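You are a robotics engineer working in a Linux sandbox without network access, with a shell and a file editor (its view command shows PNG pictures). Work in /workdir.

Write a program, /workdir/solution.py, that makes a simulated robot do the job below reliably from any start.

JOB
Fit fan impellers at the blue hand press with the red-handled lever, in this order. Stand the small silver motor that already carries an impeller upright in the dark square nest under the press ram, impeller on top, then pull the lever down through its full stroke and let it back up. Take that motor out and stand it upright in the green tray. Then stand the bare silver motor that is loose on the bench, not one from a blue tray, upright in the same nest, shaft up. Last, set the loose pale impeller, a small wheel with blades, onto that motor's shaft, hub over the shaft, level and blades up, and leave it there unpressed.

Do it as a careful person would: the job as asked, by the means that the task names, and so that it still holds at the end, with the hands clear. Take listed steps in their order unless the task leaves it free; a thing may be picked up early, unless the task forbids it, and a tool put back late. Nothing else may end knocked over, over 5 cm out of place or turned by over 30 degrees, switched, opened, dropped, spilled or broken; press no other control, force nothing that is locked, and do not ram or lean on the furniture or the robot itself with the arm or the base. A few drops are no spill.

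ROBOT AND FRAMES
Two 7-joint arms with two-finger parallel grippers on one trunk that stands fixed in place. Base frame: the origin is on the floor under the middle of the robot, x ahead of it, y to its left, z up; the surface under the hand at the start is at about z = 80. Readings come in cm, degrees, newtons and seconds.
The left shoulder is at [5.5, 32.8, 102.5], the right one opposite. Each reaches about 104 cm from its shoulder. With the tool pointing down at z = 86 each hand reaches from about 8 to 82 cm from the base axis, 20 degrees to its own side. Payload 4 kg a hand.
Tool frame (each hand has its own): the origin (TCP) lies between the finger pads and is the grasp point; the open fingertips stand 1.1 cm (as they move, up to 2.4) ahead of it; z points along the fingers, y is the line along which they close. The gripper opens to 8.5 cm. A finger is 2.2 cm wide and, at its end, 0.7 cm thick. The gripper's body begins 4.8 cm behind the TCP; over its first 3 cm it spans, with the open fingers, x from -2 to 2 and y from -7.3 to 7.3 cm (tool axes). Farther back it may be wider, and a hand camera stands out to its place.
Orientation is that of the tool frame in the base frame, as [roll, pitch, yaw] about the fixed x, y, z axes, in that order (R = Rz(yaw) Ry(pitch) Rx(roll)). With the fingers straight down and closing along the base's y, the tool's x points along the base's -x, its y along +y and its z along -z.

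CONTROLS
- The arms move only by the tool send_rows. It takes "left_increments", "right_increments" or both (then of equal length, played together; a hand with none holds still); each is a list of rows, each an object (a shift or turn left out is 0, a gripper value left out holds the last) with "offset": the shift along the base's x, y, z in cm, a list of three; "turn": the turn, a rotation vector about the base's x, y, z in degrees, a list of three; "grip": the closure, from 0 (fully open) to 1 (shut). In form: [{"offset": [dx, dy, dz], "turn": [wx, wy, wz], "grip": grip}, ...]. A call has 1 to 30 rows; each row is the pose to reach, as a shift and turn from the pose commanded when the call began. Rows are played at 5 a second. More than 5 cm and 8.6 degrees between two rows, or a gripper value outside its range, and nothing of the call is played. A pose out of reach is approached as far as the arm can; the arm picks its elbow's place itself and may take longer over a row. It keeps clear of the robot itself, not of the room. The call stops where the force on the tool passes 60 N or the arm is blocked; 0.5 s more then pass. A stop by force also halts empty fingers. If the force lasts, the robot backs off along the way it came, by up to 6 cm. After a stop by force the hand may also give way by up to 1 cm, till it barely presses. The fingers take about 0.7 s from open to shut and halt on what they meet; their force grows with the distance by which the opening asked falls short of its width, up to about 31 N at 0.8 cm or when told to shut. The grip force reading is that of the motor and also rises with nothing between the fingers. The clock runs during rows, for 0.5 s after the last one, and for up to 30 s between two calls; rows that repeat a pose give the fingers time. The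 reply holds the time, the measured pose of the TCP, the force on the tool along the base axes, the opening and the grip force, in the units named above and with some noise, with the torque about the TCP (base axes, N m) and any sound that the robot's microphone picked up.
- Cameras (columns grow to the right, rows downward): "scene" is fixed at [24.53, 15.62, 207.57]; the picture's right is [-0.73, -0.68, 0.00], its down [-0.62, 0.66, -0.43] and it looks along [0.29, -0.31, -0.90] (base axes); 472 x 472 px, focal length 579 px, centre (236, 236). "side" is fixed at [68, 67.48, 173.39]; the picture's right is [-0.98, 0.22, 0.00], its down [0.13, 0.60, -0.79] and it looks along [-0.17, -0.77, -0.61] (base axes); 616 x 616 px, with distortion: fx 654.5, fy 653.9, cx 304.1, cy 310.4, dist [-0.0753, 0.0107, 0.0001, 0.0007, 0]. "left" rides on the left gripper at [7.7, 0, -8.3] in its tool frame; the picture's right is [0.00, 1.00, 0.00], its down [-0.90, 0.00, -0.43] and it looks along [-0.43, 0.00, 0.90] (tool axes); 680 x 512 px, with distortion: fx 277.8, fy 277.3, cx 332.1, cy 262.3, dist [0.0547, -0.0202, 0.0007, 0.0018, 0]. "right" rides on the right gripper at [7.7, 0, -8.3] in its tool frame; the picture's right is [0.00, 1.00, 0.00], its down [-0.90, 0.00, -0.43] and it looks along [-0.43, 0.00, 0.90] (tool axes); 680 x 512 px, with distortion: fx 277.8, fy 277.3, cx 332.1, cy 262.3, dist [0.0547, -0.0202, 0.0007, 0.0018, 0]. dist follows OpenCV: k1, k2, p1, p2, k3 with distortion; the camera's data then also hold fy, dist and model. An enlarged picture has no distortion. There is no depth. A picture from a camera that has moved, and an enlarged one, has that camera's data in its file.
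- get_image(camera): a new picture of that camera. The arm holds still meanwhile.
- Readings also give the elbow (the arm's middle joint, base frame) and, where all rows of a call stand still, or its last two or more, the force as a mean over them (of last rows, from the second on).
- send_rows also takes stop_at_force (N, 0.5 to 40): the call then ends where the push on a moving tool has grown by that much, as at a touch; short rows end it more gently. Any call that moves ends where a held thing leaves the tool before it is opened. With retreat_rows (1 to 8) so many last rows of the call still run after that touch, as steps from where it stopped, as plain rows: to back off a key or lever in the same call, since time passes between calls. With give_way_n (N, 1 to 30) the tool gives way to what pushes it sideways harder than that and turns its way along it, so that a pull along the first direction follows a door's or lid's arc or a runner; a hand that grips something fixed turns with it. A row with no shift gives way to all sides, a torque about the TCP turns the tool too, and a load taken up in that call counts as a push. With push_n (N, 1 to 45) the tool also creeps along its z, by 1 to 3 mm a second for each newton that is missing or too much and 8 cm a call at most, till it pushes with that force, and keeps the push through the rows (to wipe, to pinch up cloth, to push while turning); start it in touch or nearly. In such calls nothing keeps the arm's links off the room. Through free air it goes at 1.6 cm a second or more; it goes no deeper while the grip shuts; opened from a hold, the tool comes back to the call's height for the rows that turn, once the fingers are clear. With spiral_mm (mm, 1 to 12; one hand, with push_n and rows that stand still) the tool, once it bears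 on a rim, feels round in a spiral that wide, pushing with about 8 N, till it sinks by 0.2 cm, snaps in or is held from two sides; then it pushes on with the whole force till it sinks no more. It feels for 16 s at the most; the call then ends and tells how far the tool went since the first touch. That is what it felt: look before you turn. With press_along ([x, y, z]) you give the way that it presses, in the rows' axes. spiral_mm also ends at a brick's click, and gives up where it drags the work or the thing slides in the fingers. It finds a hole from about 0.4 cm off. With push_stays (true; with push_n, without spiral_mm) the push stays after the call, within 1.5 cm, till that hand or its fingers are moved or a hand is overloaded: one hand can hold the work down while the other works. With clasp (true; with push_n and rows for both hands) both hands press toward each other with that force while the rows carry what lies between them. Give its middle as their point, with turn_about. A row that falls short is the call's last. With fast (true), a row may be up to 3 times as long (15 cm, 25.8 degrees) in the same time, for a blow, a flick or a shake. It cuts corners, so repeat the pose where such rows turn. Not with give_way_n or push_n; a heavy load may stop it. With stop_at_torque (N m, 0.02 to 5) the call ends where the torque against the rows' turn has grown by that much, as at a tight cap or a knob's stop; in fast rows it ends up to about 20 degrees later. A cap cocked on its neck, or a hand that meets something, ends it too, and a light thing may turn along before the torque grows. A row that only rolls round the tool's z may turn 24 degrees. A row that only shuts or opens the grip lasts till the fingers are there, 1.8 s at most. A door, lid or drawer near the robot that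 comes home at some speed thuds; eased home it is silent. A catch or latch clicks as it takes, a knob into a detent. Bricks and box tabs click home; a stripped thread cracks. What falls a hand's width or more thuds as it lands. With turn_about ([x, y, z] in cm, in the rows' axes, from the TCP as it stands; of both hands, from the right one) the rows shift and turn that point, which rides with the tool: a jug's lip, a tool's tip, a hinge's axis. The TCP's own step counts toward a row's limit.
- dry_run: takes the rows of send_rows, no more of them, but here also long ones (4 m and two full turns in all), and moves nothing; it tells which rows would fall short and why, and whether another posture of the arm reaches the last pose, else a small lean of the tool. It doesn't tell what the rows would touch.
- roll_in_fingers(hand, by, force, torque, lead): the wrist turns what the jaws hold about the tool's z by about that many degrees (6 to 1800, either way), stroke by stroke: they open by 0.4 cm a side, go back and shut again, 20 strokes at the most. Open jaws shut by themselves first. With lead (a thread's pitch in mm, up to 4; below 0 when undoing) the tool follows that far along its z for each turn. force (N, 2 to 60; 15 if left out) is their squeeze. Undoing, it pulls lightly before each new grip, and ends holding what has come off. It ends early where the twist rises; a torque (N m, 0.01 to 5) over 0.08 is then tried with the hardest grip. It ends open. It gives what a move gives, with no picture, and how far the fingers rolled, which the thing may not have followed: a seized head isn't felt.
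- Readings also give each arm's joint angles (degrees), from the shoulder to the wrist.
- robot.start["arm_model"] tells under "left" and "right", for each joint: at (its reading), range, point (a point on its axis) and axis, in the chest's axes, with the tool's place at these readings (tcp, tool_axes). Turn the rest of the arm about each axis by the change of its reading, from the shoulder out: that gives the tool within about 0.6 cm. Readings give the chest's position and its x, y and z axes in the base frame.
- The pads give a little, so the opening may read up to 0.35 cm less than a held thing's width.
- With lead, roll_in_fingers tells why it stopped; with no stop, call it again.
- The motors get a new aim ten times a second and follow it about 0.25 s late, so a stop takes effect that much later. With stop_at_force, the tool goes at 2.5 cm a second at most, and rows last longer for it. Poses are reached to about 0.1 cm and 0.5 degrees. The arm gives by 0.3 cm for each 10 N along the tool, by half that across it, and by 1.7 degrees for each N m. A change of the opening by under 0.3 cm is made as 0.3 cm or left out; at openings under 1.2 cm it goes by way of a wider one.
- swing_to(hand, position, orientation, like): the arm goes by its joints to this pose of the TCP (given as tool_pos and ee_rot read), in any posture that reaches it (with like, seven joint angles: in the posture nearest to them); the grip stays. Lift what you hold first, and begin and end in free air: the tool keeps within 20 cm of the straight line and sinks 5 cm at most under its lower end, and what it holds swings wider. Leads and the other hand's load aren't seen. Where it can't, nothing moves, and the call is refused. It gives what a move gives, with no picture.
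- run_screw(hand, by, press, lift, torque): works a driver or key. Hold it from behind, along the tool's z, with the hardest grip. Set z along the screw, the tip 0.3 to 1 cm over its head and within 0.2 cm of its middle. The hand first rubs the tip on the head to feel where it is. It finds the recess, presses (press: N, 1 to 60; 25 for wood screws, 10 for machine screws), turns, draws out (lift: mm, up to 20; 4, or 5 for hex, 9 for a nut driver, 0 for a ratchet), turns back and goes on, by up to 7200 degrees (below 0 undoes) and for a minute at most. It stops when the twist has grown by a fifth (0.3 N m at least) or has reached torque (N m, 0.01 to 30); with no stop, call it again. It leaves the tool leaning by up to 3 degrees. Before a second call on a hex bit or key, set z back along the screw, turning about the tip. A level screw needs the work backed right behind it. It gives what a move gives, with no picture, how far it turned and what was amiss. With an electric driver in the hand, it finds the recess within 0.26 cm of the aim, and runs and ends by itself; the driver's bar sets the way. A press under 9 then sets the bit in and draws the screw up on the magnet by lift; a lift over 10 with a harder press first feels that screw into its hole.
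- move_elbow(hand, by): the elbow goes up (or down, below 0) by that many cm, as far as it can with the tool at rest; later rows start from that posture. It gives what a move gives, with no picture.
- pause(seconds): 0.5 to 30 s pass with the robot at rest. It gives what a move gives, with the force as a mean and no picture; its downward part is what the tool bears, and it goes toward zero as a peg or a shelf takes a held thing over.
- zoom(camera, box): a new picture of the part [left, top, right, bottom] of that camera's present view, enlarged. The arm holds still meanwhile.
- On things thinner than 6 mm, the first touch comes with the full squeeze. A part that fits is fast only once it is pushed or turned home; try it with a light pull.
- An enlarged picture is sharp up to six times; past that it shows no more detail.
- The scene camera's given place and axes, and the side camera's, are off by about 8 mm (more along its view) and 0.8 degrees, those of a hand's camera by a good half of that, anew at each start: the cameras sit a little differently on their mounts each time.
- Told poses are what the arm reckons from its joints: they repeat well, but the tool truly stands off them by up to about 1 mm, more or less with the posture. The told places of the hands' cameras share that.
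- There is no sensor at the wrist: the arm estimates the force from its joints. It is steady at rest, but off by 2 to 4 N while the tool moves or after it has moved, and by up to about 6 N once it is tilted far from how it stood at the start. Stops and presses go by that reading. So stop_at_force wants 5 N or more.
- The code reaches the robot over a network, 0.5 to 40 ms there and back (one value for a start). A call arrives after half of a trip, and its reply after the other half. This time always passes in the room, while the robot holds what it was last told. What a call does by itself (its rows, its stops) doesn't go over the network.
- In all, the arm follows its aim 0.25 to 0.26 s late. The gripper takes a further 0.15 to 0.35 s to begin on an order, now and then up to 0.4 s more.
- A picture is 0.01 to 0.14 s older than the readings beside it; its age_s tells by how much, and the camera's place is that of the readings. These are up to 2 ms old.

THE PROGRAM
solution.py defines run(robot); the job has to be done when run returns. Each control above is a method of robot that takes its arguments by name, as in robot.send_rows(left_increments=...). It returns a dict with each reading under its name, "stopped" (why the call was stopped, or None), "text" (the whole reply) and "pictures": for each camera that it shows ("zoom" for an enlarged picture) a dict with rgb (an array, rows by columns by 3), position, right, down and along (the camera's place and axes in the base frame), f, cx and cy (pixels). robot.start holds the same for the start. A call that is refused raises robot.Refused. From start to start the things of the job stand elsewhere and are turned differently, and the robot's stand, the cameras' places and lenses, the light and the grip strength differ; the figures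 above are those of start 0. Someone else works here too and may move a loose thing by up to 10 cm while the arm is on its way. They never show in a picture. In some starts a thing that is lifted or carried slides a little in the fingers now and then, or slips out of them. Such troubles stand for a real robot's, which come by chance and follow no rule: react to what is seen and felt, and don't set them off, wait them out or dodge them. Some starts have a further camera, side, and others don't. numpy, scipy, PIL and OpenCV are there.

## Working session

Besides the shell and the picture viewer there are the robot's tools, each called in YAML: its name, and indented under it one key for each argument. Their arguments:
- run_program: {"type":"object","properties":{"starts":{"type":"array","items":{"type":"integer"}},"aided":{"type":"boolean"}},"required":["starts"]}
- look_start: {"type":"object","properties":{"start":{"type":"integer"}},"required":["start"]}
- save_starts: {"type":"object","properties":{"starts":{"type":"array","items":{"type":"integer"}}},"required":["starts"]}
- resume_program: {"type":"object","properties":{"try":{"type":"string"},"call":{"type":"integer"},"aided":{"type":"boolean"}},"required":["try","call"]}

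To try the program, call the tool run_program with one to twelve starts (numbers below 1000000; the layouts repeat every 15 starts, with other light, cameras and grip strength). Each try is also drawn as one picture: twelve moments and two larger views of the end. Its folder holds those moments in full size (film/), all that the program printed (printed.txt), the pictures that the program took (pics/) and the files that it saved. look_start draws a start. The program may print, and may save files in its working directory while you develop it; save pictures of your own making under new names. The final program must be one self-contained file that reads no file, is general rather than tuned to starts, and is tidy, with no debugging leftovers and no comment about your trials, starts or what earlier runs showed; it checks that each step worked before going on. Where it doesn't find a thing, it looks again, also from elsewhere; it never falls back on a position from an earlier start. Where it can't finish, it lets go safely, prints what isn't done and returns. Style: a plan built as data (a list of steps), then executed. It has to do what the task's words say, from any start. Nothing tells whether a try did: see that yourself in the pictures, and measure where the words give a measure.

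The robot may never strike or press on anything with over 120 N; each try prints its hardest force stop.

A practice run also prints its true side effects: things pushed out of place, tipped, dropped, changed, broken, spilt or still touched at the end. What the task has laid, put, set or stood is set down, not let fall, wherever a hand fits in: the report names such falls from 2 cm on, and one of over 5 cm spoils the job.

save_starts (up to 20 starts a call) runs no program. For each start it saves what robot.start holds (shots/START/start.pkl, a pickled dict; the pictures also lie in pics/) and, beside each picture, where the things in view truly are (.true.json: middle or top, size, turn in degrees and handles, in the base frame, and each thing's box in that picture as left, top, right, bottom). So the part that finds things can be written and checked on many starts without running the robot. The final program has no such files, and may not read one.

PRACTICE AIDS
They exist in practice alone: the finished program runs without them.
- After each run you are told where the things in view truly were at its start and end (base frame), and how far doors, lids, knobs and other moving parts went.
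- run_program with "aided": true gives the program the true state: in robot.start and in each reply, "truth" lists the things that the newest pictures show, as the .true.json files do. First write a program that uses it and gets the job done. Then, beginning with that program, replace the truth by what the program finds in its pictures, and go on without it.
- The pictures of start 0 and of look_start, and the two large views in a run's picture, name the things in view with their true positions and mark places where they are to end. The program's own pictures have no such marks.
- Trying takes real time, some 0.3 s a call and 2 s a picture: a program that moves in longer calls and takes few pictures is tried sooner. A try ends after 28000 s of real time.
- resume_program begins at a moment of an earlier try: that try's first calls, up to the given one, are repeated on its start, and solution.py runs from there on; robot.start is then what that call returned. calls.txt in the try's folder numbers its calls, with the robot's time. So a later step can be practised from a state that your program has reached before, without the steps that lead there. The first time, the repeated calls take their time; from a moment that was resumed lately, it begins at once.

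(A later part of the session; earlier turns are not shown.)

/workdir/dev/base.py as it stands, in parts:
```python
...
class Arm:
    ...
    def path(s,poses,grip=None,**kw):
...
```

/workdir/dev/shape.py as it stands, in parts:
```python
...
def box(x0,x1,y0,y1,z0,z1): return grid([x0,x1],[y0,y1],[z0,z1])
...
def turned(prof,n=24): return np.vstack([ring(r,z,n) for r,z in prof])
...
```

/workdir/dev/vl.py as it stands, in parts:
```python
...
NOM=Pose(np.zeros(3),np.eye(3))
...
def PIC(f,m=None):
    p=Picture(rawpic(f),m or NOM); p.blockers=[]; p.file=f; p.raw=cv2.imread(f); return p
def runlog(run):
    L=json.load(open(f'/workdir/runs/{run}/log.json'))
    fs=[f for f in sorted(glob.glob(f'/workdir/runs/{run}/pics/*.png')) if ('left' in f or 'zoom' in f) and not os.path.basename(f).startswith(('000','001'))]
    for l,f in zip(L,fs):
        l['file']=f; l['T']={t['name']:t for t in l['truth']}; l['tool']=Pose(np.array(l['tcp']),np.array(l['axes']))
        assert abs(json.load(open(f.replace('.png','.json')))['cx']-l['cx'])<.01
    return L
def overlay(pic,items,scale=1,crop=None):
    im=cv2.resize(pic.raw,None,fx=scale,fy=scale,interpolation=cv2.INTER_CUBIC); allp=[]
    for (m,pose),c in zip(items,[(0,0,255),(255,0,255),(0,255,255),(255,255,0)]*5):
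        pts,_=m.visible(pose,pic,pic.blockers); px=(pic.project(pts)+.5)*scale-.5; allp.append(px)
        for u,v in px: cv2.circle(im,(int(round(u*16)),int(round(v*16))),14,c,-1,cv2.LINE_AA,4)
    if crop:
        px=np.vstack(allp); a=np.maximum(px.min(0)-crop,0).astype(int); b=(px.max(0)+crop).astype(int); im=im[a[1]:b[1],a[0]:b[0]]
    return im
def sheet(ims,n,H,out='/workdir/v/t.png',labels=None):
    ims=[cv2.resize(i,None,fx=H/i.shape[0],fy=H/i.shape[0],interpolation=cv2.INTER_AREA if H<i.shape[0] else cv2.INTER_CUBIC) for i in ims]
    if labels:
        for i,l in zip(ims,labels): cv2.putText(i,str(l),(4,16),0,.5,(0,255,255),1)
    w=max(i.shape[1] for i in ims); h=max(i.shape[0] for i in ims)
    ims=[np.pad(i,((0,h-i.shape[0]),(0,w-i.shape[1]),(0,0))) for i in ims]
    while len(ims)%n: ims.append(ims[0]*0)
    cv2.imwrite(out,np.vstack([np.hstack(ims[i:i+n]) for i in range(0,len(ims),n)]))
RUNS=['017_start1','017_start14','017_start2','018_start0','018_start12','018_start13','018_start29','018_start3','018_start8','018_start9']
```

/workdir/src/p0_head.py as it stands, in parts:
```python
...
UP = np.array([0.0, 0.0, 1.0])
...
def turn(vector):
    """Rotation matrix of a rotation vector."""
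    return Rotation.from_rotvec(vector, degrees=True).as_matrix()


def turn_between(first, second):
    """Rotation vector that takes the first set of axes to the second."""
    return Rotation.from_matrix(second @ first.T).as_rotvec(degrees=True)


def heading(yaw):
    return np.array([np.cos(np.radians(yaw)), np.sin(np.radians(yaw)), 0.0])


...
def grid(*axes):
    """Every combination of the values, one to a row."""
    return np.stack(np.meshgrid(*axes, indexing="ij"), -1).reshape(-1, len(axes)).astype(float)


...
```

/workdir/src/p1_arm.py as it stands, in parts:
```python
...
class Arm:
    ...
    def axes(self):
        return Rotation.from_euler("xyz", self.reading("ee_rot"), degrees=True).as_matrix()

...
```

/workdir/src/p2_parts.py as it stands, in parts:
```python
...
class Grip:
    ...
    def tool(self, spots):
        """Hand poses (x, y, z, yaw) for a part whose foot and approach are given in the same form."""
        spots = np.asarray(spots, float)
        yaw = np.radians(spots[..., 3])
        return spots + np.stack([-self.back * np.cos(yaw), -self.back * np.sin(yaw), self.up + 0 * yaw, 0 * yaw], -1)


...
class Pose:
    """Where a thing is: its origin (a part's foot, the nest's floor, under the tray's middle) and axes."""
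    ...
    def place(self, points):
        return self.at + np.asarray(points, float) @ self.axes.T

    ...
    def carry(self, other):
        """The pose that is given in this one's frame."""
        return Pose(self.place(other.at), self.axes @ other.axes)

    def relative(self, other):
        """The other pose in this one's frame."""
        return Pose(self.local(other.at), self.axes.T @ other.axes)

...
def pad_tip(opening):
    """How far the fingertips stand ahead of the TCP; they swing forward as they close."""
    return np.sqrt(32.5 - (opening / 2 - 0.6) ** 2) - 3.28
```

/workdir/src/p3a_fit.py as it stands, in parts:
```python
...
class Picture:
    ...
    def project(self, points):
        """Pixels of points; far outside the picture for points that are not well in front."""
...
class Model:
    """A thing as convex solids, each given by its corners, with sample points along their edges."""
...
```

View /workdir/v/t.png

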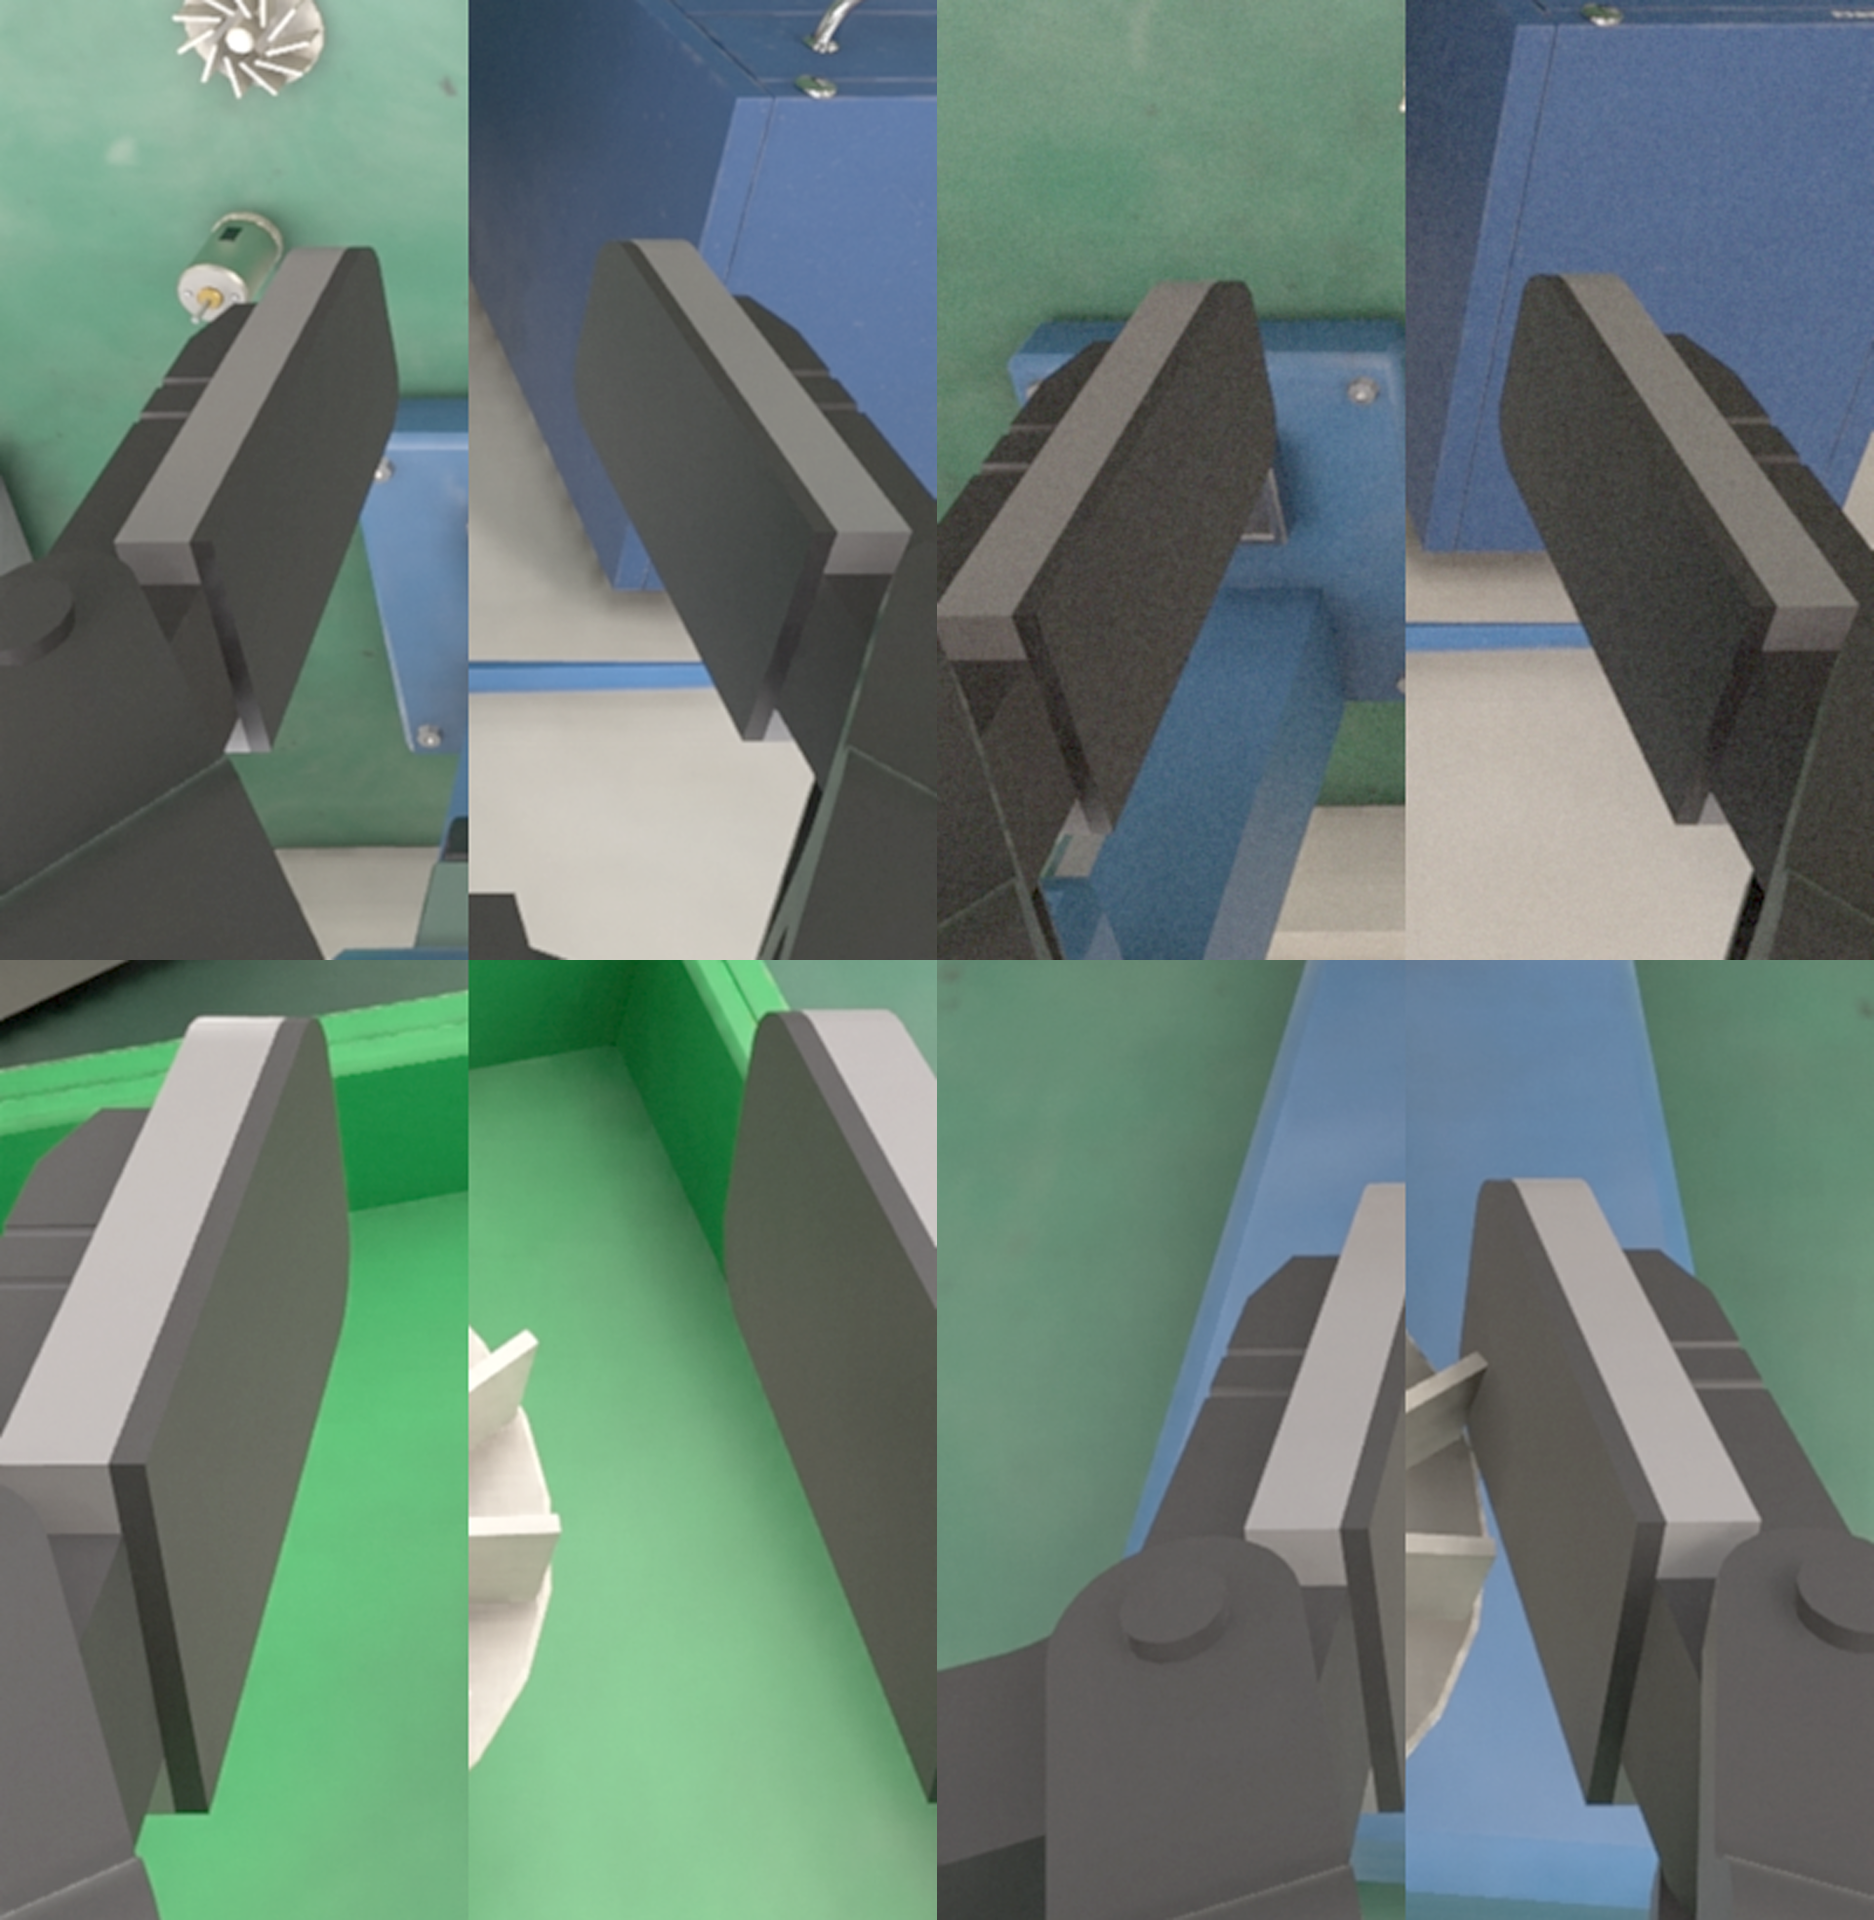

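```bash
cd /workdir; cat >> dev/shape.py <<'E'
def wheel(R=2.59,td=.15,c=.04,rh=.49,hh=1.55,ch=.09,x0=.735,x1=.858,y0=.648,y1=2.355,hb=1.35,s=1.):
    return [s*v for v in [turned([(R-c,0),(R,c),(R,td-c),(R-c,td)]),turned([(rh,td),(rh,hh-ch),(rh-ch,hh)],12)]+[box(x0,x1,y0,y1,td,hb)@turn(k*360/11*UP).T for k in range(11)]]
def pads(w=8.5,half=1.1,t1=.15,t2=.65,length=3.75,r=.5,dz=0.,dw=0.,dx=0.,dy=0.):
    tip=pad_tip(w)+dz; a=np.radians([0,30,60,90])
    o=np.vstack([[half,tip-length],np.column_stack([half-r+r*np.cos(a),tip-r+r*np.sin(a)])]); o=np.vstack([o,o*[-1,1]])
    return [np.array([[x+dx,s*(w/2+dw+y)+dy,z] for x,z in o for y in ys]) for s in (-1,1) for ys in ((0,t1),(t1,t2))]
def start_tool(run):
    import pickle
    c=open(f'/workdir/runs/{run}/calls.txt').read()
E
head -5 runs/018_start9/calls.txt | cut -c1-300; cat > dev/w3.py <<'E'
import sys; sys.path.insert(0,'/workdir/dev')
from shape import *
# nominal mount
for run in RUNS:
    L=runlog(run); M=[l['tool'].relative(PIC(l['file']).told) for l in L[:12]]
    print(run,np.mean([m.at for m in M],0),np.std([m.at for m in M],0),Rotation.from_matrix([m.axes for m in M]).mean().as_euler('xyz',degrees=True), [round(l['opening'],2) for l in L[:2]])
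E
python dev/w3.py
```

```text
1 0.1 s zoom
2 2.3 s swing_to
3 4.5 s swing_to
4 6.5 s swing_to
5 8.6 s swing_to
017_start1 [ 7.623 -0.066 -8.288] [0.036 0.021 0.028] [-25.387   0.03   90.013] [8.51, 8.51]
017_start14 [ 7.583 -0.03  -8.334] [0.007 0.033 0.033] [-25.47   -0.029  90.066] [8.52, 8.52]
017_start2 [ 7.638  0.059 -8.189] [0.044 0.021 0.016] [-25.441   0.02   90.009] [8.52, 8.52]
018_start0 [ 7.602 -0.099 -8.275] [0.026 0.014 0.04 ] [-25.469   0.008  90.019] [8.53, 8.53]
018_start12 [ 7.651 -0.059 -8.219] [0.029 0.015 0.025] [-25.464   0.075  89.881] [8.51, 8.51]
018_start13 [ 7.58  -0.001 -8.329] [0.013 0.01  0.058] [-25.46    0.077  89.918] [8.52, 8.52]
018_start29 [ 7.652 -0.051 -8.23 ] [0.021 0.034 0.012] [-25.499   0.012  90.029] [8.52, 8.52]
018_start3 [ 7.62   0.082 -8.262] [0.035 0.012 0.026] [-25.529  -0.029  89.955] [8.53, 8.53]
018_start8 [ 7.658  0.005 -8.192] [0.039 0.026 0.013] [-25.542  -0.006  90.016] [8.51, 8.51]
018_start9 [ 7.643 -0.072 -8.238] [0.046 0.012 0.021] [-25.44   -0.004  90.055] [8.52, 8.52]
```

```bash
cd /workdir; cat > dev/w3.py <<'E'
import sys; sys.path.insert(0,'/workdir/dev')
from shape import *
R0=Rotation.from_euler('xyz',[-25.47,0,90],degrees=True).as_matrix()
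for run in ['018_start9','017_start2']:
    L=runlog(run)
    for l in L:
        t=PIC(l['file']).told; m=l['tool'].relative(t); d=t.at-l['tool'].place([7.65,0,-8.26])
        print(l['tag'],l['tool'].at,round(l['tool'].yaw),m.at,'base',d,turn_between(l['tool'].axes@R0,t.axes))
E
python dev/w3.py | awk 'NR<=34 || NR%3==0'
```

```text
survey [ 38.99  13.95 109.01] 0 [ 7.775 -0.074 -8.197] base [ 0.14   0.074 -0.011] [ 0.033 -0.016  0.028]
survey [ 40.03 -13.99 108.96] -15 [ 7.693 -0.089 -8.208] base [ 0.081  0.071 -0.031] [ 0.031 -0.023  0.014]
wide [64.62 40.21 89.43] -15 [ 7.612 -0.069 -8.268] base [-0.002  0.072 -0.033] [ 0.03  -0.083 -0.07 ]
hover [64.62 40.21 89.43] -15 [ 7.612 -0.069 -8.268] base [-0.002  0.072 -0.033] [ 0.03  -0.083 -0.07 ]
held [71.71 23.24 88.81] -14 [ 7.63  -0.065 -8.242] base [ 0.026  0.06  -0.025] [ 0.072 -0.034  0.069]
held [71.65 23.37 86.96] -14 [ 7.601 -0.093 -8.237] base [ 0.028  0.089 -0.055] [ 0.045 -0.076  0.001]
held [71.75 23.36 86.75] -14 [ 7.648 -0.052 -8.253] base [ 0.018  0.049 -0.005] [ 0.068 -0.025 -0.002]
held [71.65 23.34 86.87] -14 [ 7.618 -0.079 -8.217] base [ 0.048  0.069 -0.045] [ 0.062 -0.035 -0.029]
wide [71.7  23.35 93.26] -14 [ 7.629 -0.057 -8.247] base [ 0.02   0.054 -0.025] [ 0.048 -0.041 -0.027]
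hover [71.7  23.35 93.26] -14 [ 7.638 -0.057 -8.25 ] base [ 0.02   0.054 -0.015] [ 0.05  -0.048 -0.027]
wide [71.72 23.32 93.17] -14 [ 7.627 -0.079 -8.234] base [ 0.036  0.072 -0.031] [ 0.056 -0.027 -0.052]
hover [71.72 23.32 93.17] -14 [ 7.627 -0.079 -8.234] base [ 0.036  0.072 -0.031] [ 0.058 -0.03  -0.055]
held [ 61.49 -28.37  84.38] -34 [ 7.597 -0.068 -8.284] base [ 0.004  0.079 -0.042] [ 0.064 -0.069  0.05 ]
held [ 61.49 -28.37  84.38] -34 [ 7.606 -0.068 -8.288] base [ 0.004  0.079 -0.032] [ 0.059 -0.067  0.052]
held [ 61.4  -28.48  83.48] -34 [ 7.6   -0.052 -8.276] base [ 0.003  0.061 -0.042] [ 0.043 -0.054 -0.029]
held [ 61.63 -28.49  83.45] -34 [ 7.596 -0.105 -8.287] base [ 0.023  0.111 -0.042] [ 0.038 -0.048 -0.023]
held [ 61.49 -28.44  83.44] -34 [ 7.606 -0.08  -8.231] base [ 0.054  0.059 -0.052] [ 0.065 -0.085  0.056]
wide [ 61.49 -28.44  89.85] -34 [ 7.631 -0.094 -8.279] base [ 0.033  0.091 -0.012] [ 0.094 -0.005 -0.02 ]
hover [ 61.49 -28.44  89.85] -34 [ 7.631 -0.094 -8.279] base [ 0.033  0.091 -0.012] [ 0.092 -0.005 -0.016]
wide [57.99 10.6  89.49] 60 [ 7.654  0.029 -8.209] base [ 0.05   0.028 -0.014] [ 0.044 -0.038  0.033]
hover [57.99 10.6  89.49] 60 [ 7.654  0.029 -8.209] base [ 0.05   0.028 -0.014] [ 0.044 -0.038  0.033]
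held [71.87 22.9  88.86] 11 [ 7.662 -0.034 -8.215] base [ 0.039  0.042 -0.004] [ 0.043 -0.062  0.004]
held [71.97 22.74 86.87] 11 [ 7.643 -0.049 -8.238] base [ 0.009  0.052 -0.014] [ 0.07  -0.068  0.035]
held [71.92 22.75 86.95] 11 [ 7.656 -0.072 -8.23 ] base [ 0.017  0.076 -0.005] [ 0.026 -0.04  -0.069]
held [71.93 22.88 86.84] 11 [ 7.639 -0.062 -8.191] base [ 0.049  0.072 -0.034] [ 0.069 -0.064  0.032]
wide [71.86 22.72 93.34] 11 [ 7.628 -0.068 -8.22 ] base [ 0.017  0.072 -0.035] [ 0.031 -0.043 -0.007]
hover [71.86 22.72 93.34] 11 [ 7.627 -0.058 -8.222] base [ 0.017  0.062 -0.035] [ 0.028 -0.044 -0.007]
wide [48.1  13.4  88.85] 34 [ 7.639 -0.016 -8.19 ] base [ 0.04   0.047 -0.038] [ 0.044 -0.058 -0.041]
hover [48.1  13.4  88.85] 34 [ 7.639 -0.016 -8.19 ] base [ 0.04   0.047 -0.038] [ 0.044 -0.058 -0.041]
held [66.88 22.68 92.84] 5 [ 7.65  -0.039 -8.21 ] base [ 0.043  0.042 -0.02 ] [ 0.059 -0.009  0.055]
held [66.88 22.68 92.84] 5 [ 7.641 -0.039 -8.206] base [ 0.043  0.042 -0.03 ] [ 0.061 -0.01   0.055]
held [72.37 22.87 91.36] 4 [ 7.646 -0.111 -8.201] base [ 0.044  0.115 -0.028] [ 0.055 -0.067 -0.001]
wide [65.37 22.4  93.22] 5 [ 7.628 -0.067 -8.209] base [ 0.033  0.07  -0.04 ] [ 0.047 -0.039 -0.07 ]
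hover [65.37 22.4  93.22] 5 [ 7.628 -0.067 -8.209] base [ 0.033  0.07  -0.04 ] [ 0.049 -0.031 -0.07 ]
survey [ 40.   -13.99 109.03] -15 [ 7.72   0.044 -8.179] base [ 0.08  -0.067 -0.048] [ 0.042 -0.033 -0.04 ]
held [66.64  2.93 88.85] 4 [ 7.612  0.099 -8.211] base [ 0.04  -0.096 -0.053] [-0.007 -0.06   0.035]
held [66.77  2.85 86.8 ] 5 [ 7.624  0.046 -8.206] base [ 0.046 -0.042 -0.043] [-0.006 -0.007 -0.055]
wide [66.63  3.28 93.27] -15 [ 7.601  0.029 -8.189] base [ 0.04  -0.041 -0.07 ] [-0.014 -0.081 -0.043]
held [ 51.85 -45.69  84.87] -71 [ 7.623 -0.068 -8.206] base [ 0.078 -0.017 -0.044] [-0.024 -0.056 -0.066]
held [ 51.62 -45.74  83.35] -71 [ 7.645 -0.04  -8.182] base [ 0.062 -0.055 -0.028] [-0.027 -0.049 -0.028]
wide [63.6  -6.31 92.68] -40 [ 7.614 -0.022 -8.197] base [ 0.05  -0.014 -0.056] [-0.009 -0.078 -0.066]
held [ 57.42 -10.3   86.29] -40 [ 7.641  0.01  -8.182] base [ 0.048 -0.053 -0.035] [ 0.043 -0.017  0.02 ]
wide [ 57.57 -10.3   92.64] -40 [ 7.624 -0.034 -8.201] base [ 0.058 -0.003 -0.045] [ 0.021 -0.028 -0.01 ]
hover [ 57.43 -10.7   89.47] -9 [ 7.629  0.057 -8.161] base [ 0.074 -0.071 -0.054] [ 0.016 -0.024  0.03 ]
held [66.99  3.28 86.9 ] -10 [ 7.6    0.06  -8.195] base [ 0.033 -0.066 -0.069] [-0.025 -0.056 -0.044]
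hover [66.92  3.15 93.3 ] -10 [ 7.623  0.054 -8.188] base [ 0.047 -0.063 -0.051] [-0.004 -0.057  0.062]
held [61.84  3.88 92.82] -9 [ 7.651  0.063 -8.19 ] base [ 0.055 -0.072 -0.028] [-0.014 -0.058 -0.017]
held [67.42  2.94 91.45] -9 [ 7.631  0.04  -8.185] base [ 0.054 -0.048 -0.048] [ 0.023 -0.068  0.008]
hover [60.4   3.92 93.17] -8 [ 7.607  0.048 -8.209] base [ 0.022 -0.051 -0.06 ] [-0.006  0.006 -0.064]
```

```bash
cd /workdir; cat > dev/w4.py <<'E'
import sys,pickle; sys.path.insert(0,'/workdir/dev')
from shape import *
MOUNT=Pose(np.array([7.65,0,-8.26]),Rotation.from_euler('xyz',[-25.47,0,90],degrees=True).as_matrix())
INV=MOUNT.relative(NOM)
obs=[];ims=[];names=[]
for run in RUNS:
    L=runlog(run)
    fs=[(f'/workdir/runs/{run}/pics/001_zoom.png',8.52)] if os.path.exists(f'/workdir/runs/{run}/pics/001_zoom.png') else []
    fs+=[(l['file'],l['opening']) for l in L if l['tag']=='survey'][:1]+[(l['file'],l['opening']) for l in L if l['tag']=='wide'][:3]
    for f,w in fs:
        p=PIC(f); m=Model(pads(w),.1); tool=p.told.carry(INV)
        pose,s=fit(m,tool,[p],[.6,.6,.6,.6,.6,.6],1.0)
        r=tool.relative(pose); print(run,os.path.basename(f),w,r.at,turn_between(np.eye(3),r.axes),round(s,2))
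        if 'zoom' in f: ims.append(overlay(p,[(m,pose)],1.5,20))
        obs.append([[p],pose,[.6]*6,dict(w=w)])
sheet(ims,3,450)
E
python dev/w4.py
```

```text
017_start1 001_zoom.png 8.52 [-0.192  0.13   0.147] [-0.239 -0.014  0.229] 0.75
017_start1 011_left.png 8.51 [-0.196  0.131  0.143] [-0.257 -0.102  0.278] 0.67
017_start1 025_left.png 6.44 [-0.216  0.129  0.177] [-0.33   0.134  0.212] 0.76
017_start1 046_left.png 6.39 [-0.173  0.13   0.129] [-0.256  0.07   0.241] 0.73
017_start1 073_left.png 6.51 [-0.183  0.129  0.139] [-0.268  0.033  0.219] 0.73
017_start14 001_zoom.png 8.52 [ 0.082 -0.057  0.116] [ 0.809  0.105 -0.261] 0.8
017_start14 011_left.png 8.52 [ 0.074 -0.056  0.125] [ 0.723  0.094 -0.315] 0.75
017_start14 025_left.png 6.44 [ 0.062 -0.055  0.144] [ 0.766  0.158 -0.275] 0.8
017_start14 029_left.png 6.44 [ 0.064 -0.053  0.142] [ 0.772  0.167 -0.27 ] 0.77
017_start14 050_left.png 6.4 [ 0.057 -0.051  0.154] [ 0.752  0.23  -0.256] 0.79
017_start2 001_zoom.png 8.52 [-0.032 -0.376  0.662] [-0.059  0.106  0.277] 0.78
017_start2 011_left.png 8.52 [-0.036 -0.369  0.672] [-0.194  0.172  0.258] 0.72
017_start2 024_left.png 6.45 [-0.059 -0.377  0.701] [-0.037  0.183  0.308] 0.75
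017_start2 045_left.png 6.48 [-0.057 -0.376  0.702] [-0.074  0.113  0.277] 0.76
017_start2 072_left.png 6.57 [-0.055 -0.373  0.702] [-0.08   0.2    0.255] 0.79
018_start0 001_zoom.png 8.52 [-0.135 -0.165 -0.513] [-0.034  0.194 -0.007] 0.8
018_start0 011_left.png 8.53 [-0.155 -0.166 -0.505] [-0.083  0.016 -0.041] 0.76
018_start0 025_left.png 6.44 [-0.152 -0.164 -0.492] [-0.012  0.282 -0.019] 0.76
018_start0 046_left.png 6.36 [-0.128 -0.163 -0.519] [-0.003  0.254  0.017] 0.77
018_start0 068_left.png 6.52 [-0.149 -0.165 -0.492] [ 0.005  0.294 -0.004] 0.76
018_start12 001_zoom.png 8.52 [ 0.164  0.116 -0.475] [ 0.182 -0.214 -0.301] 0.73
018_start12 011_left.png 8.51 [ 0.154  0.119 -0.488] [ 0.167 -0.497 -0.306] 0.67
018_start12 025_left.png 6.44 [ 0.146  0.119 -0.453] [ 0.159 -0.077 -0.281] 0.72
018_start12 046_left.png 6.47 [ 0.149  0.122 -0.458] [ 0.125 -0.136 -0.29 ] 0.71
018_start12 068_left.png 6.55 [ 0.158  0.12  -0.469] [ 0.178 -0.162 -0.299] 0.72
018_start13 001_zoom.png 8.52 [ 0.009 -0.718 -0.008] [ 0.107  0.044 -0.158] 0.76
018_start13 011_left.png 8.52 [ 0.002 -0.719 -0.01 ] [ 0.019 -0.045 -0.195] 0.67
018_start13 025_left.png 6.44 [-0.013 -0.72   0.016] [ 0.065  0.006 -0.121] 0.71
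018_start13 038_left.png 6.44 [ 0.016 -0.717 -0.014] [ 0.025  0.043 -0.153] 0.71
018_start29 001_zoom.png 8.52 [-0.034  0.177  0.393] [ 0.159 -0.286  0.072] 0.77
018_start29 011_left.png 8.52 [-0.041  0.178  0.403] [ 0.107 -0.254  0.057] 0.69
018_start29 025_left.png 6.43 [-0.041  0.178  0.404] [ 0.113 -0.207  0.077] 0.74
018_start29 041_left.png 6.41 [-0.048  0.178  0.42 ] [ 0.102 -0.183  0.056] 0.72
018_start29 063_left.png 6.48 [-0.035  0.178  0.4  ] [ 0.136 -0.263  0.066] 0.74
018_start3 001_zoom.png 8.52 [ 0.479  0.084 -0.342] [ 0.065  0.529 -2.939] 0.36
018_start3 011_left.png 8.53 [ 0.758 -0.032 -0.417] [-0.286  0.14  -0.13 ] 0.73
018_start3 025_left.png 6.45 [ 0.748 -0.03  -0.389] [-0.244  0.311 -0.124] 0.75
018_start3 046_left.png 6.4 [ 0.749 -0.032 -0.389] [-0.201  0.267 -0.084] 0.75
018_start3 068_left.png 6.47 [ 0.773 -0.035 -0.422] [-0.248  0.278 -0.111] 0.78
018_start8 001_zoom.png 8.52 [ 0.127 -0.218  0.516] [ 0.579  0.153 -0.208] 0.77
018_start8 011_left.png 8.51 [ 0.125 -0.217  0.511] [ 0.458  0.091 -0.229] 0.66
018_start8 025_left.png 6.44 [ 0.11  -0.218  0.544] [ 0.413  0.273 -0.325] 0.7
018_start8 046_left.png 6.48 [ 0.125 -0.213  0.545] [ 0.262  0.947 -0.142] 0.42
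018_start9 001_zoom.png 8.52 [0.046 0.501 0.2  ] [ 0.425 -0.127 -0.169] 0.72
018_start9 011_left.png 8.52 [0.029 0.503 0.201] [ 0.305 -0.389 -0.17 ] 0.64
018_start9 025_left.png 6.44 [0.025 0.502 0.226] [ 0.479 -0.036 -0.217] 0.71
018_start9 046_left.png 6.44 [0.051 0.5   0.198] [ 0.37  -0.096 -0.228] 0.74
018_start9 067_left.png 6.52 [0.046 0.502 0.204] [ 0.385 -0.102 -0.163] 0.74
```

View /workdir/v/t.png

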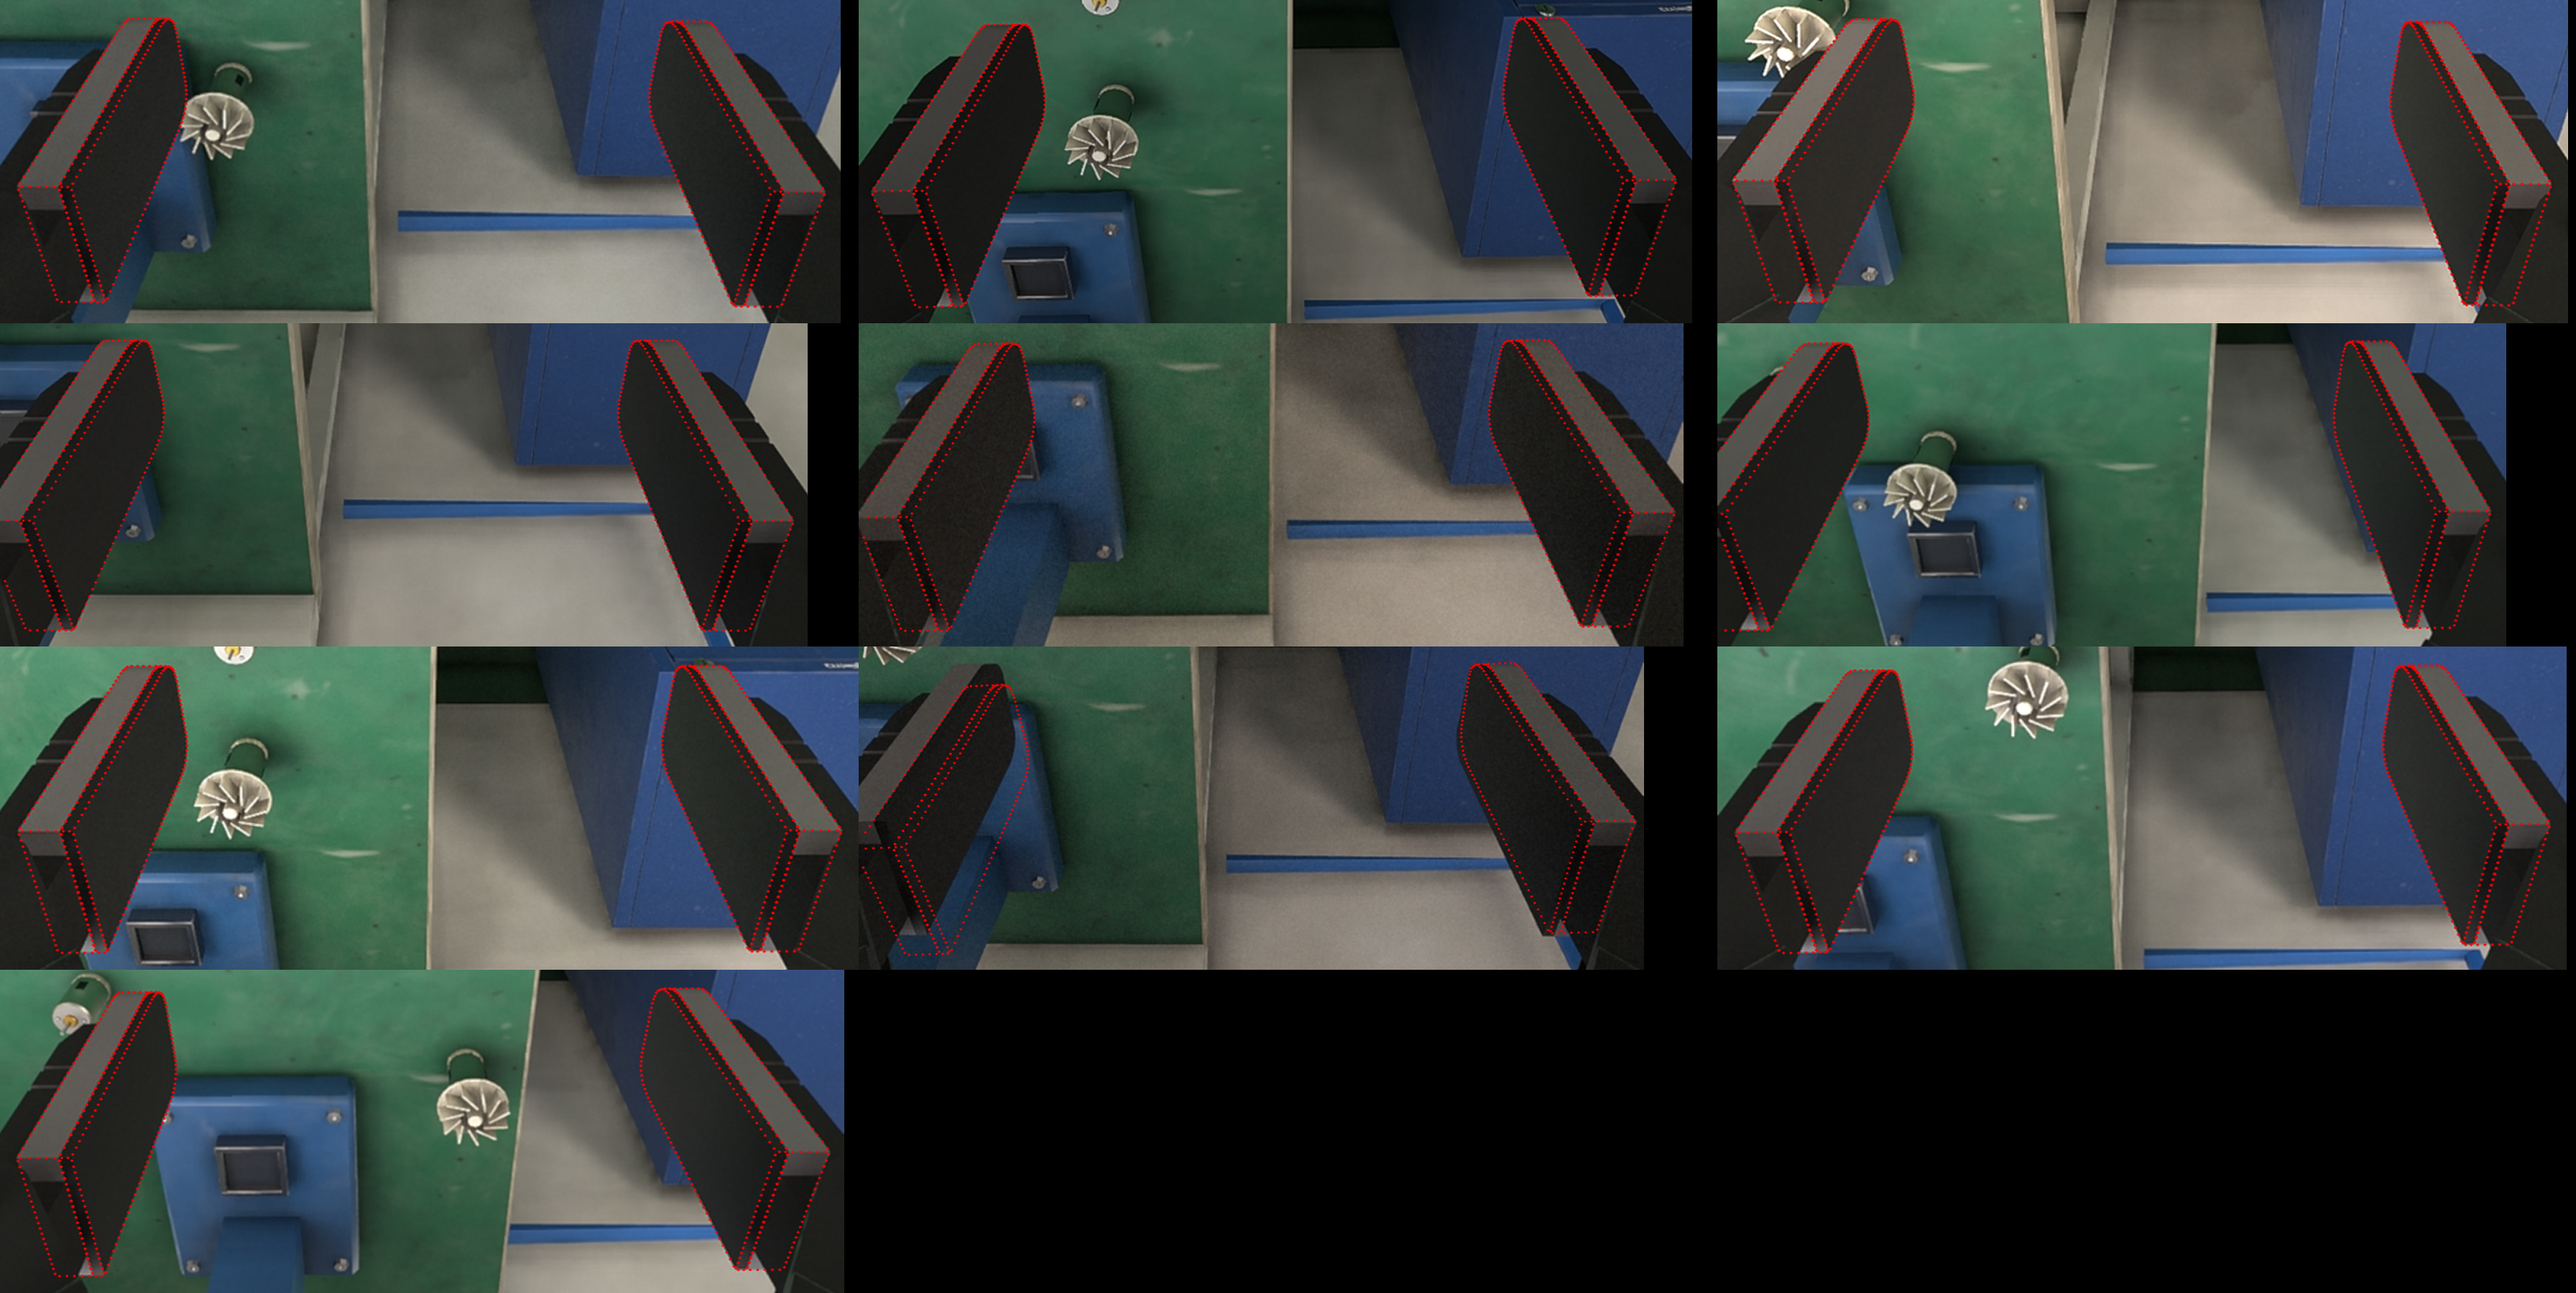

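```bash
cd /workdir; cat >> dev/shape.py <<'E'
MOUNT=Pose(np.array([7.65,0,-8.26]),Rotation.from_euler('xyz',[-25.47,0,90],degrees=True).as_matrix())
INV=MOUNT.relative(NOM)
_c={}
def calib(run):
    if run not in _c:
        p=PIC(f'/workdir/runs/{run}/pics/001_zoom.png'); m=Model(pads(8.52),.1); tool=p.told.carry(INV)
        pose,s=max((fit(m,Pose(tool.place(d),tool.axes),[p],[.6]*6,.7) for d in grid([-.5,0,.5],[-.4,.4],[-.4,.4])),key=lambda r:r[1])
        _c[run]=MOUNT.relative(pose.relative(p.told))
    return _c[run]
def rect(p,o,a,b,ra,rb,s=.01,g=1):
    A=np.arange(*ra,s);B=np.arange(rb[1],rb[0],-s); P=np.array(o)+A[None,:,None]*np.array(a)+B[:,None,None]*np.array(b)
    im=cv2.remap(p.raw,p.project(P).astype(np.float32),None,cv2.INTER_CUBIC); im=(255*(im/255.)**.7).astype(np.uint8)
    for k in np.arange(np.ceil(ra[0]),ra[1]-s,g): im[::5,int(round((k-ra[0])/s))]=(0,0,255)
    for k in np.arange(np.ceil(rb[0])+(rb[0]%1==0),rb[1],g): im[int(round((rb[1]-k)/s)),::5]=(0,0,255)
    return im
E
cat > dev/w5.py <<'E'
import sys; sys.path.insert(0,'/workdir/dev')
from shape import *
run='018_start9'; P=lambda n:PIC(f'/workdir/runs/{run}/pics/{n}.png',calib(run))
N=np.array([73,23,83.8]); X,Y,Z=np.eye(3)
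sheet([rect(P('115_zoom'),N+.6*Z,X,Y,(-3.5,3.5),(-3.5,3.5)),rect(P('025_left'),N-.8*Z,X,Y,(-8,16),(-9,9),.025),
 rect(P('025_left'),N+7.5*Y,X,Z,(-8,16),(-5,13),.025),rect(P('102_zoom'),N-.8*Z,X,Y,(-2,16),(-9,9),.025),
 rect(P('095_zoom'),[58.6,11.6,80],heading(-30),Z,(-2,2),(-1.5,6),.01,.5),rect(P('127_zoom'),N,heading(-85),Z,(-2,2),(2.5,6),.005,.5)],3,700)
E
python dev/w5.py
```

```text
(no output)
```

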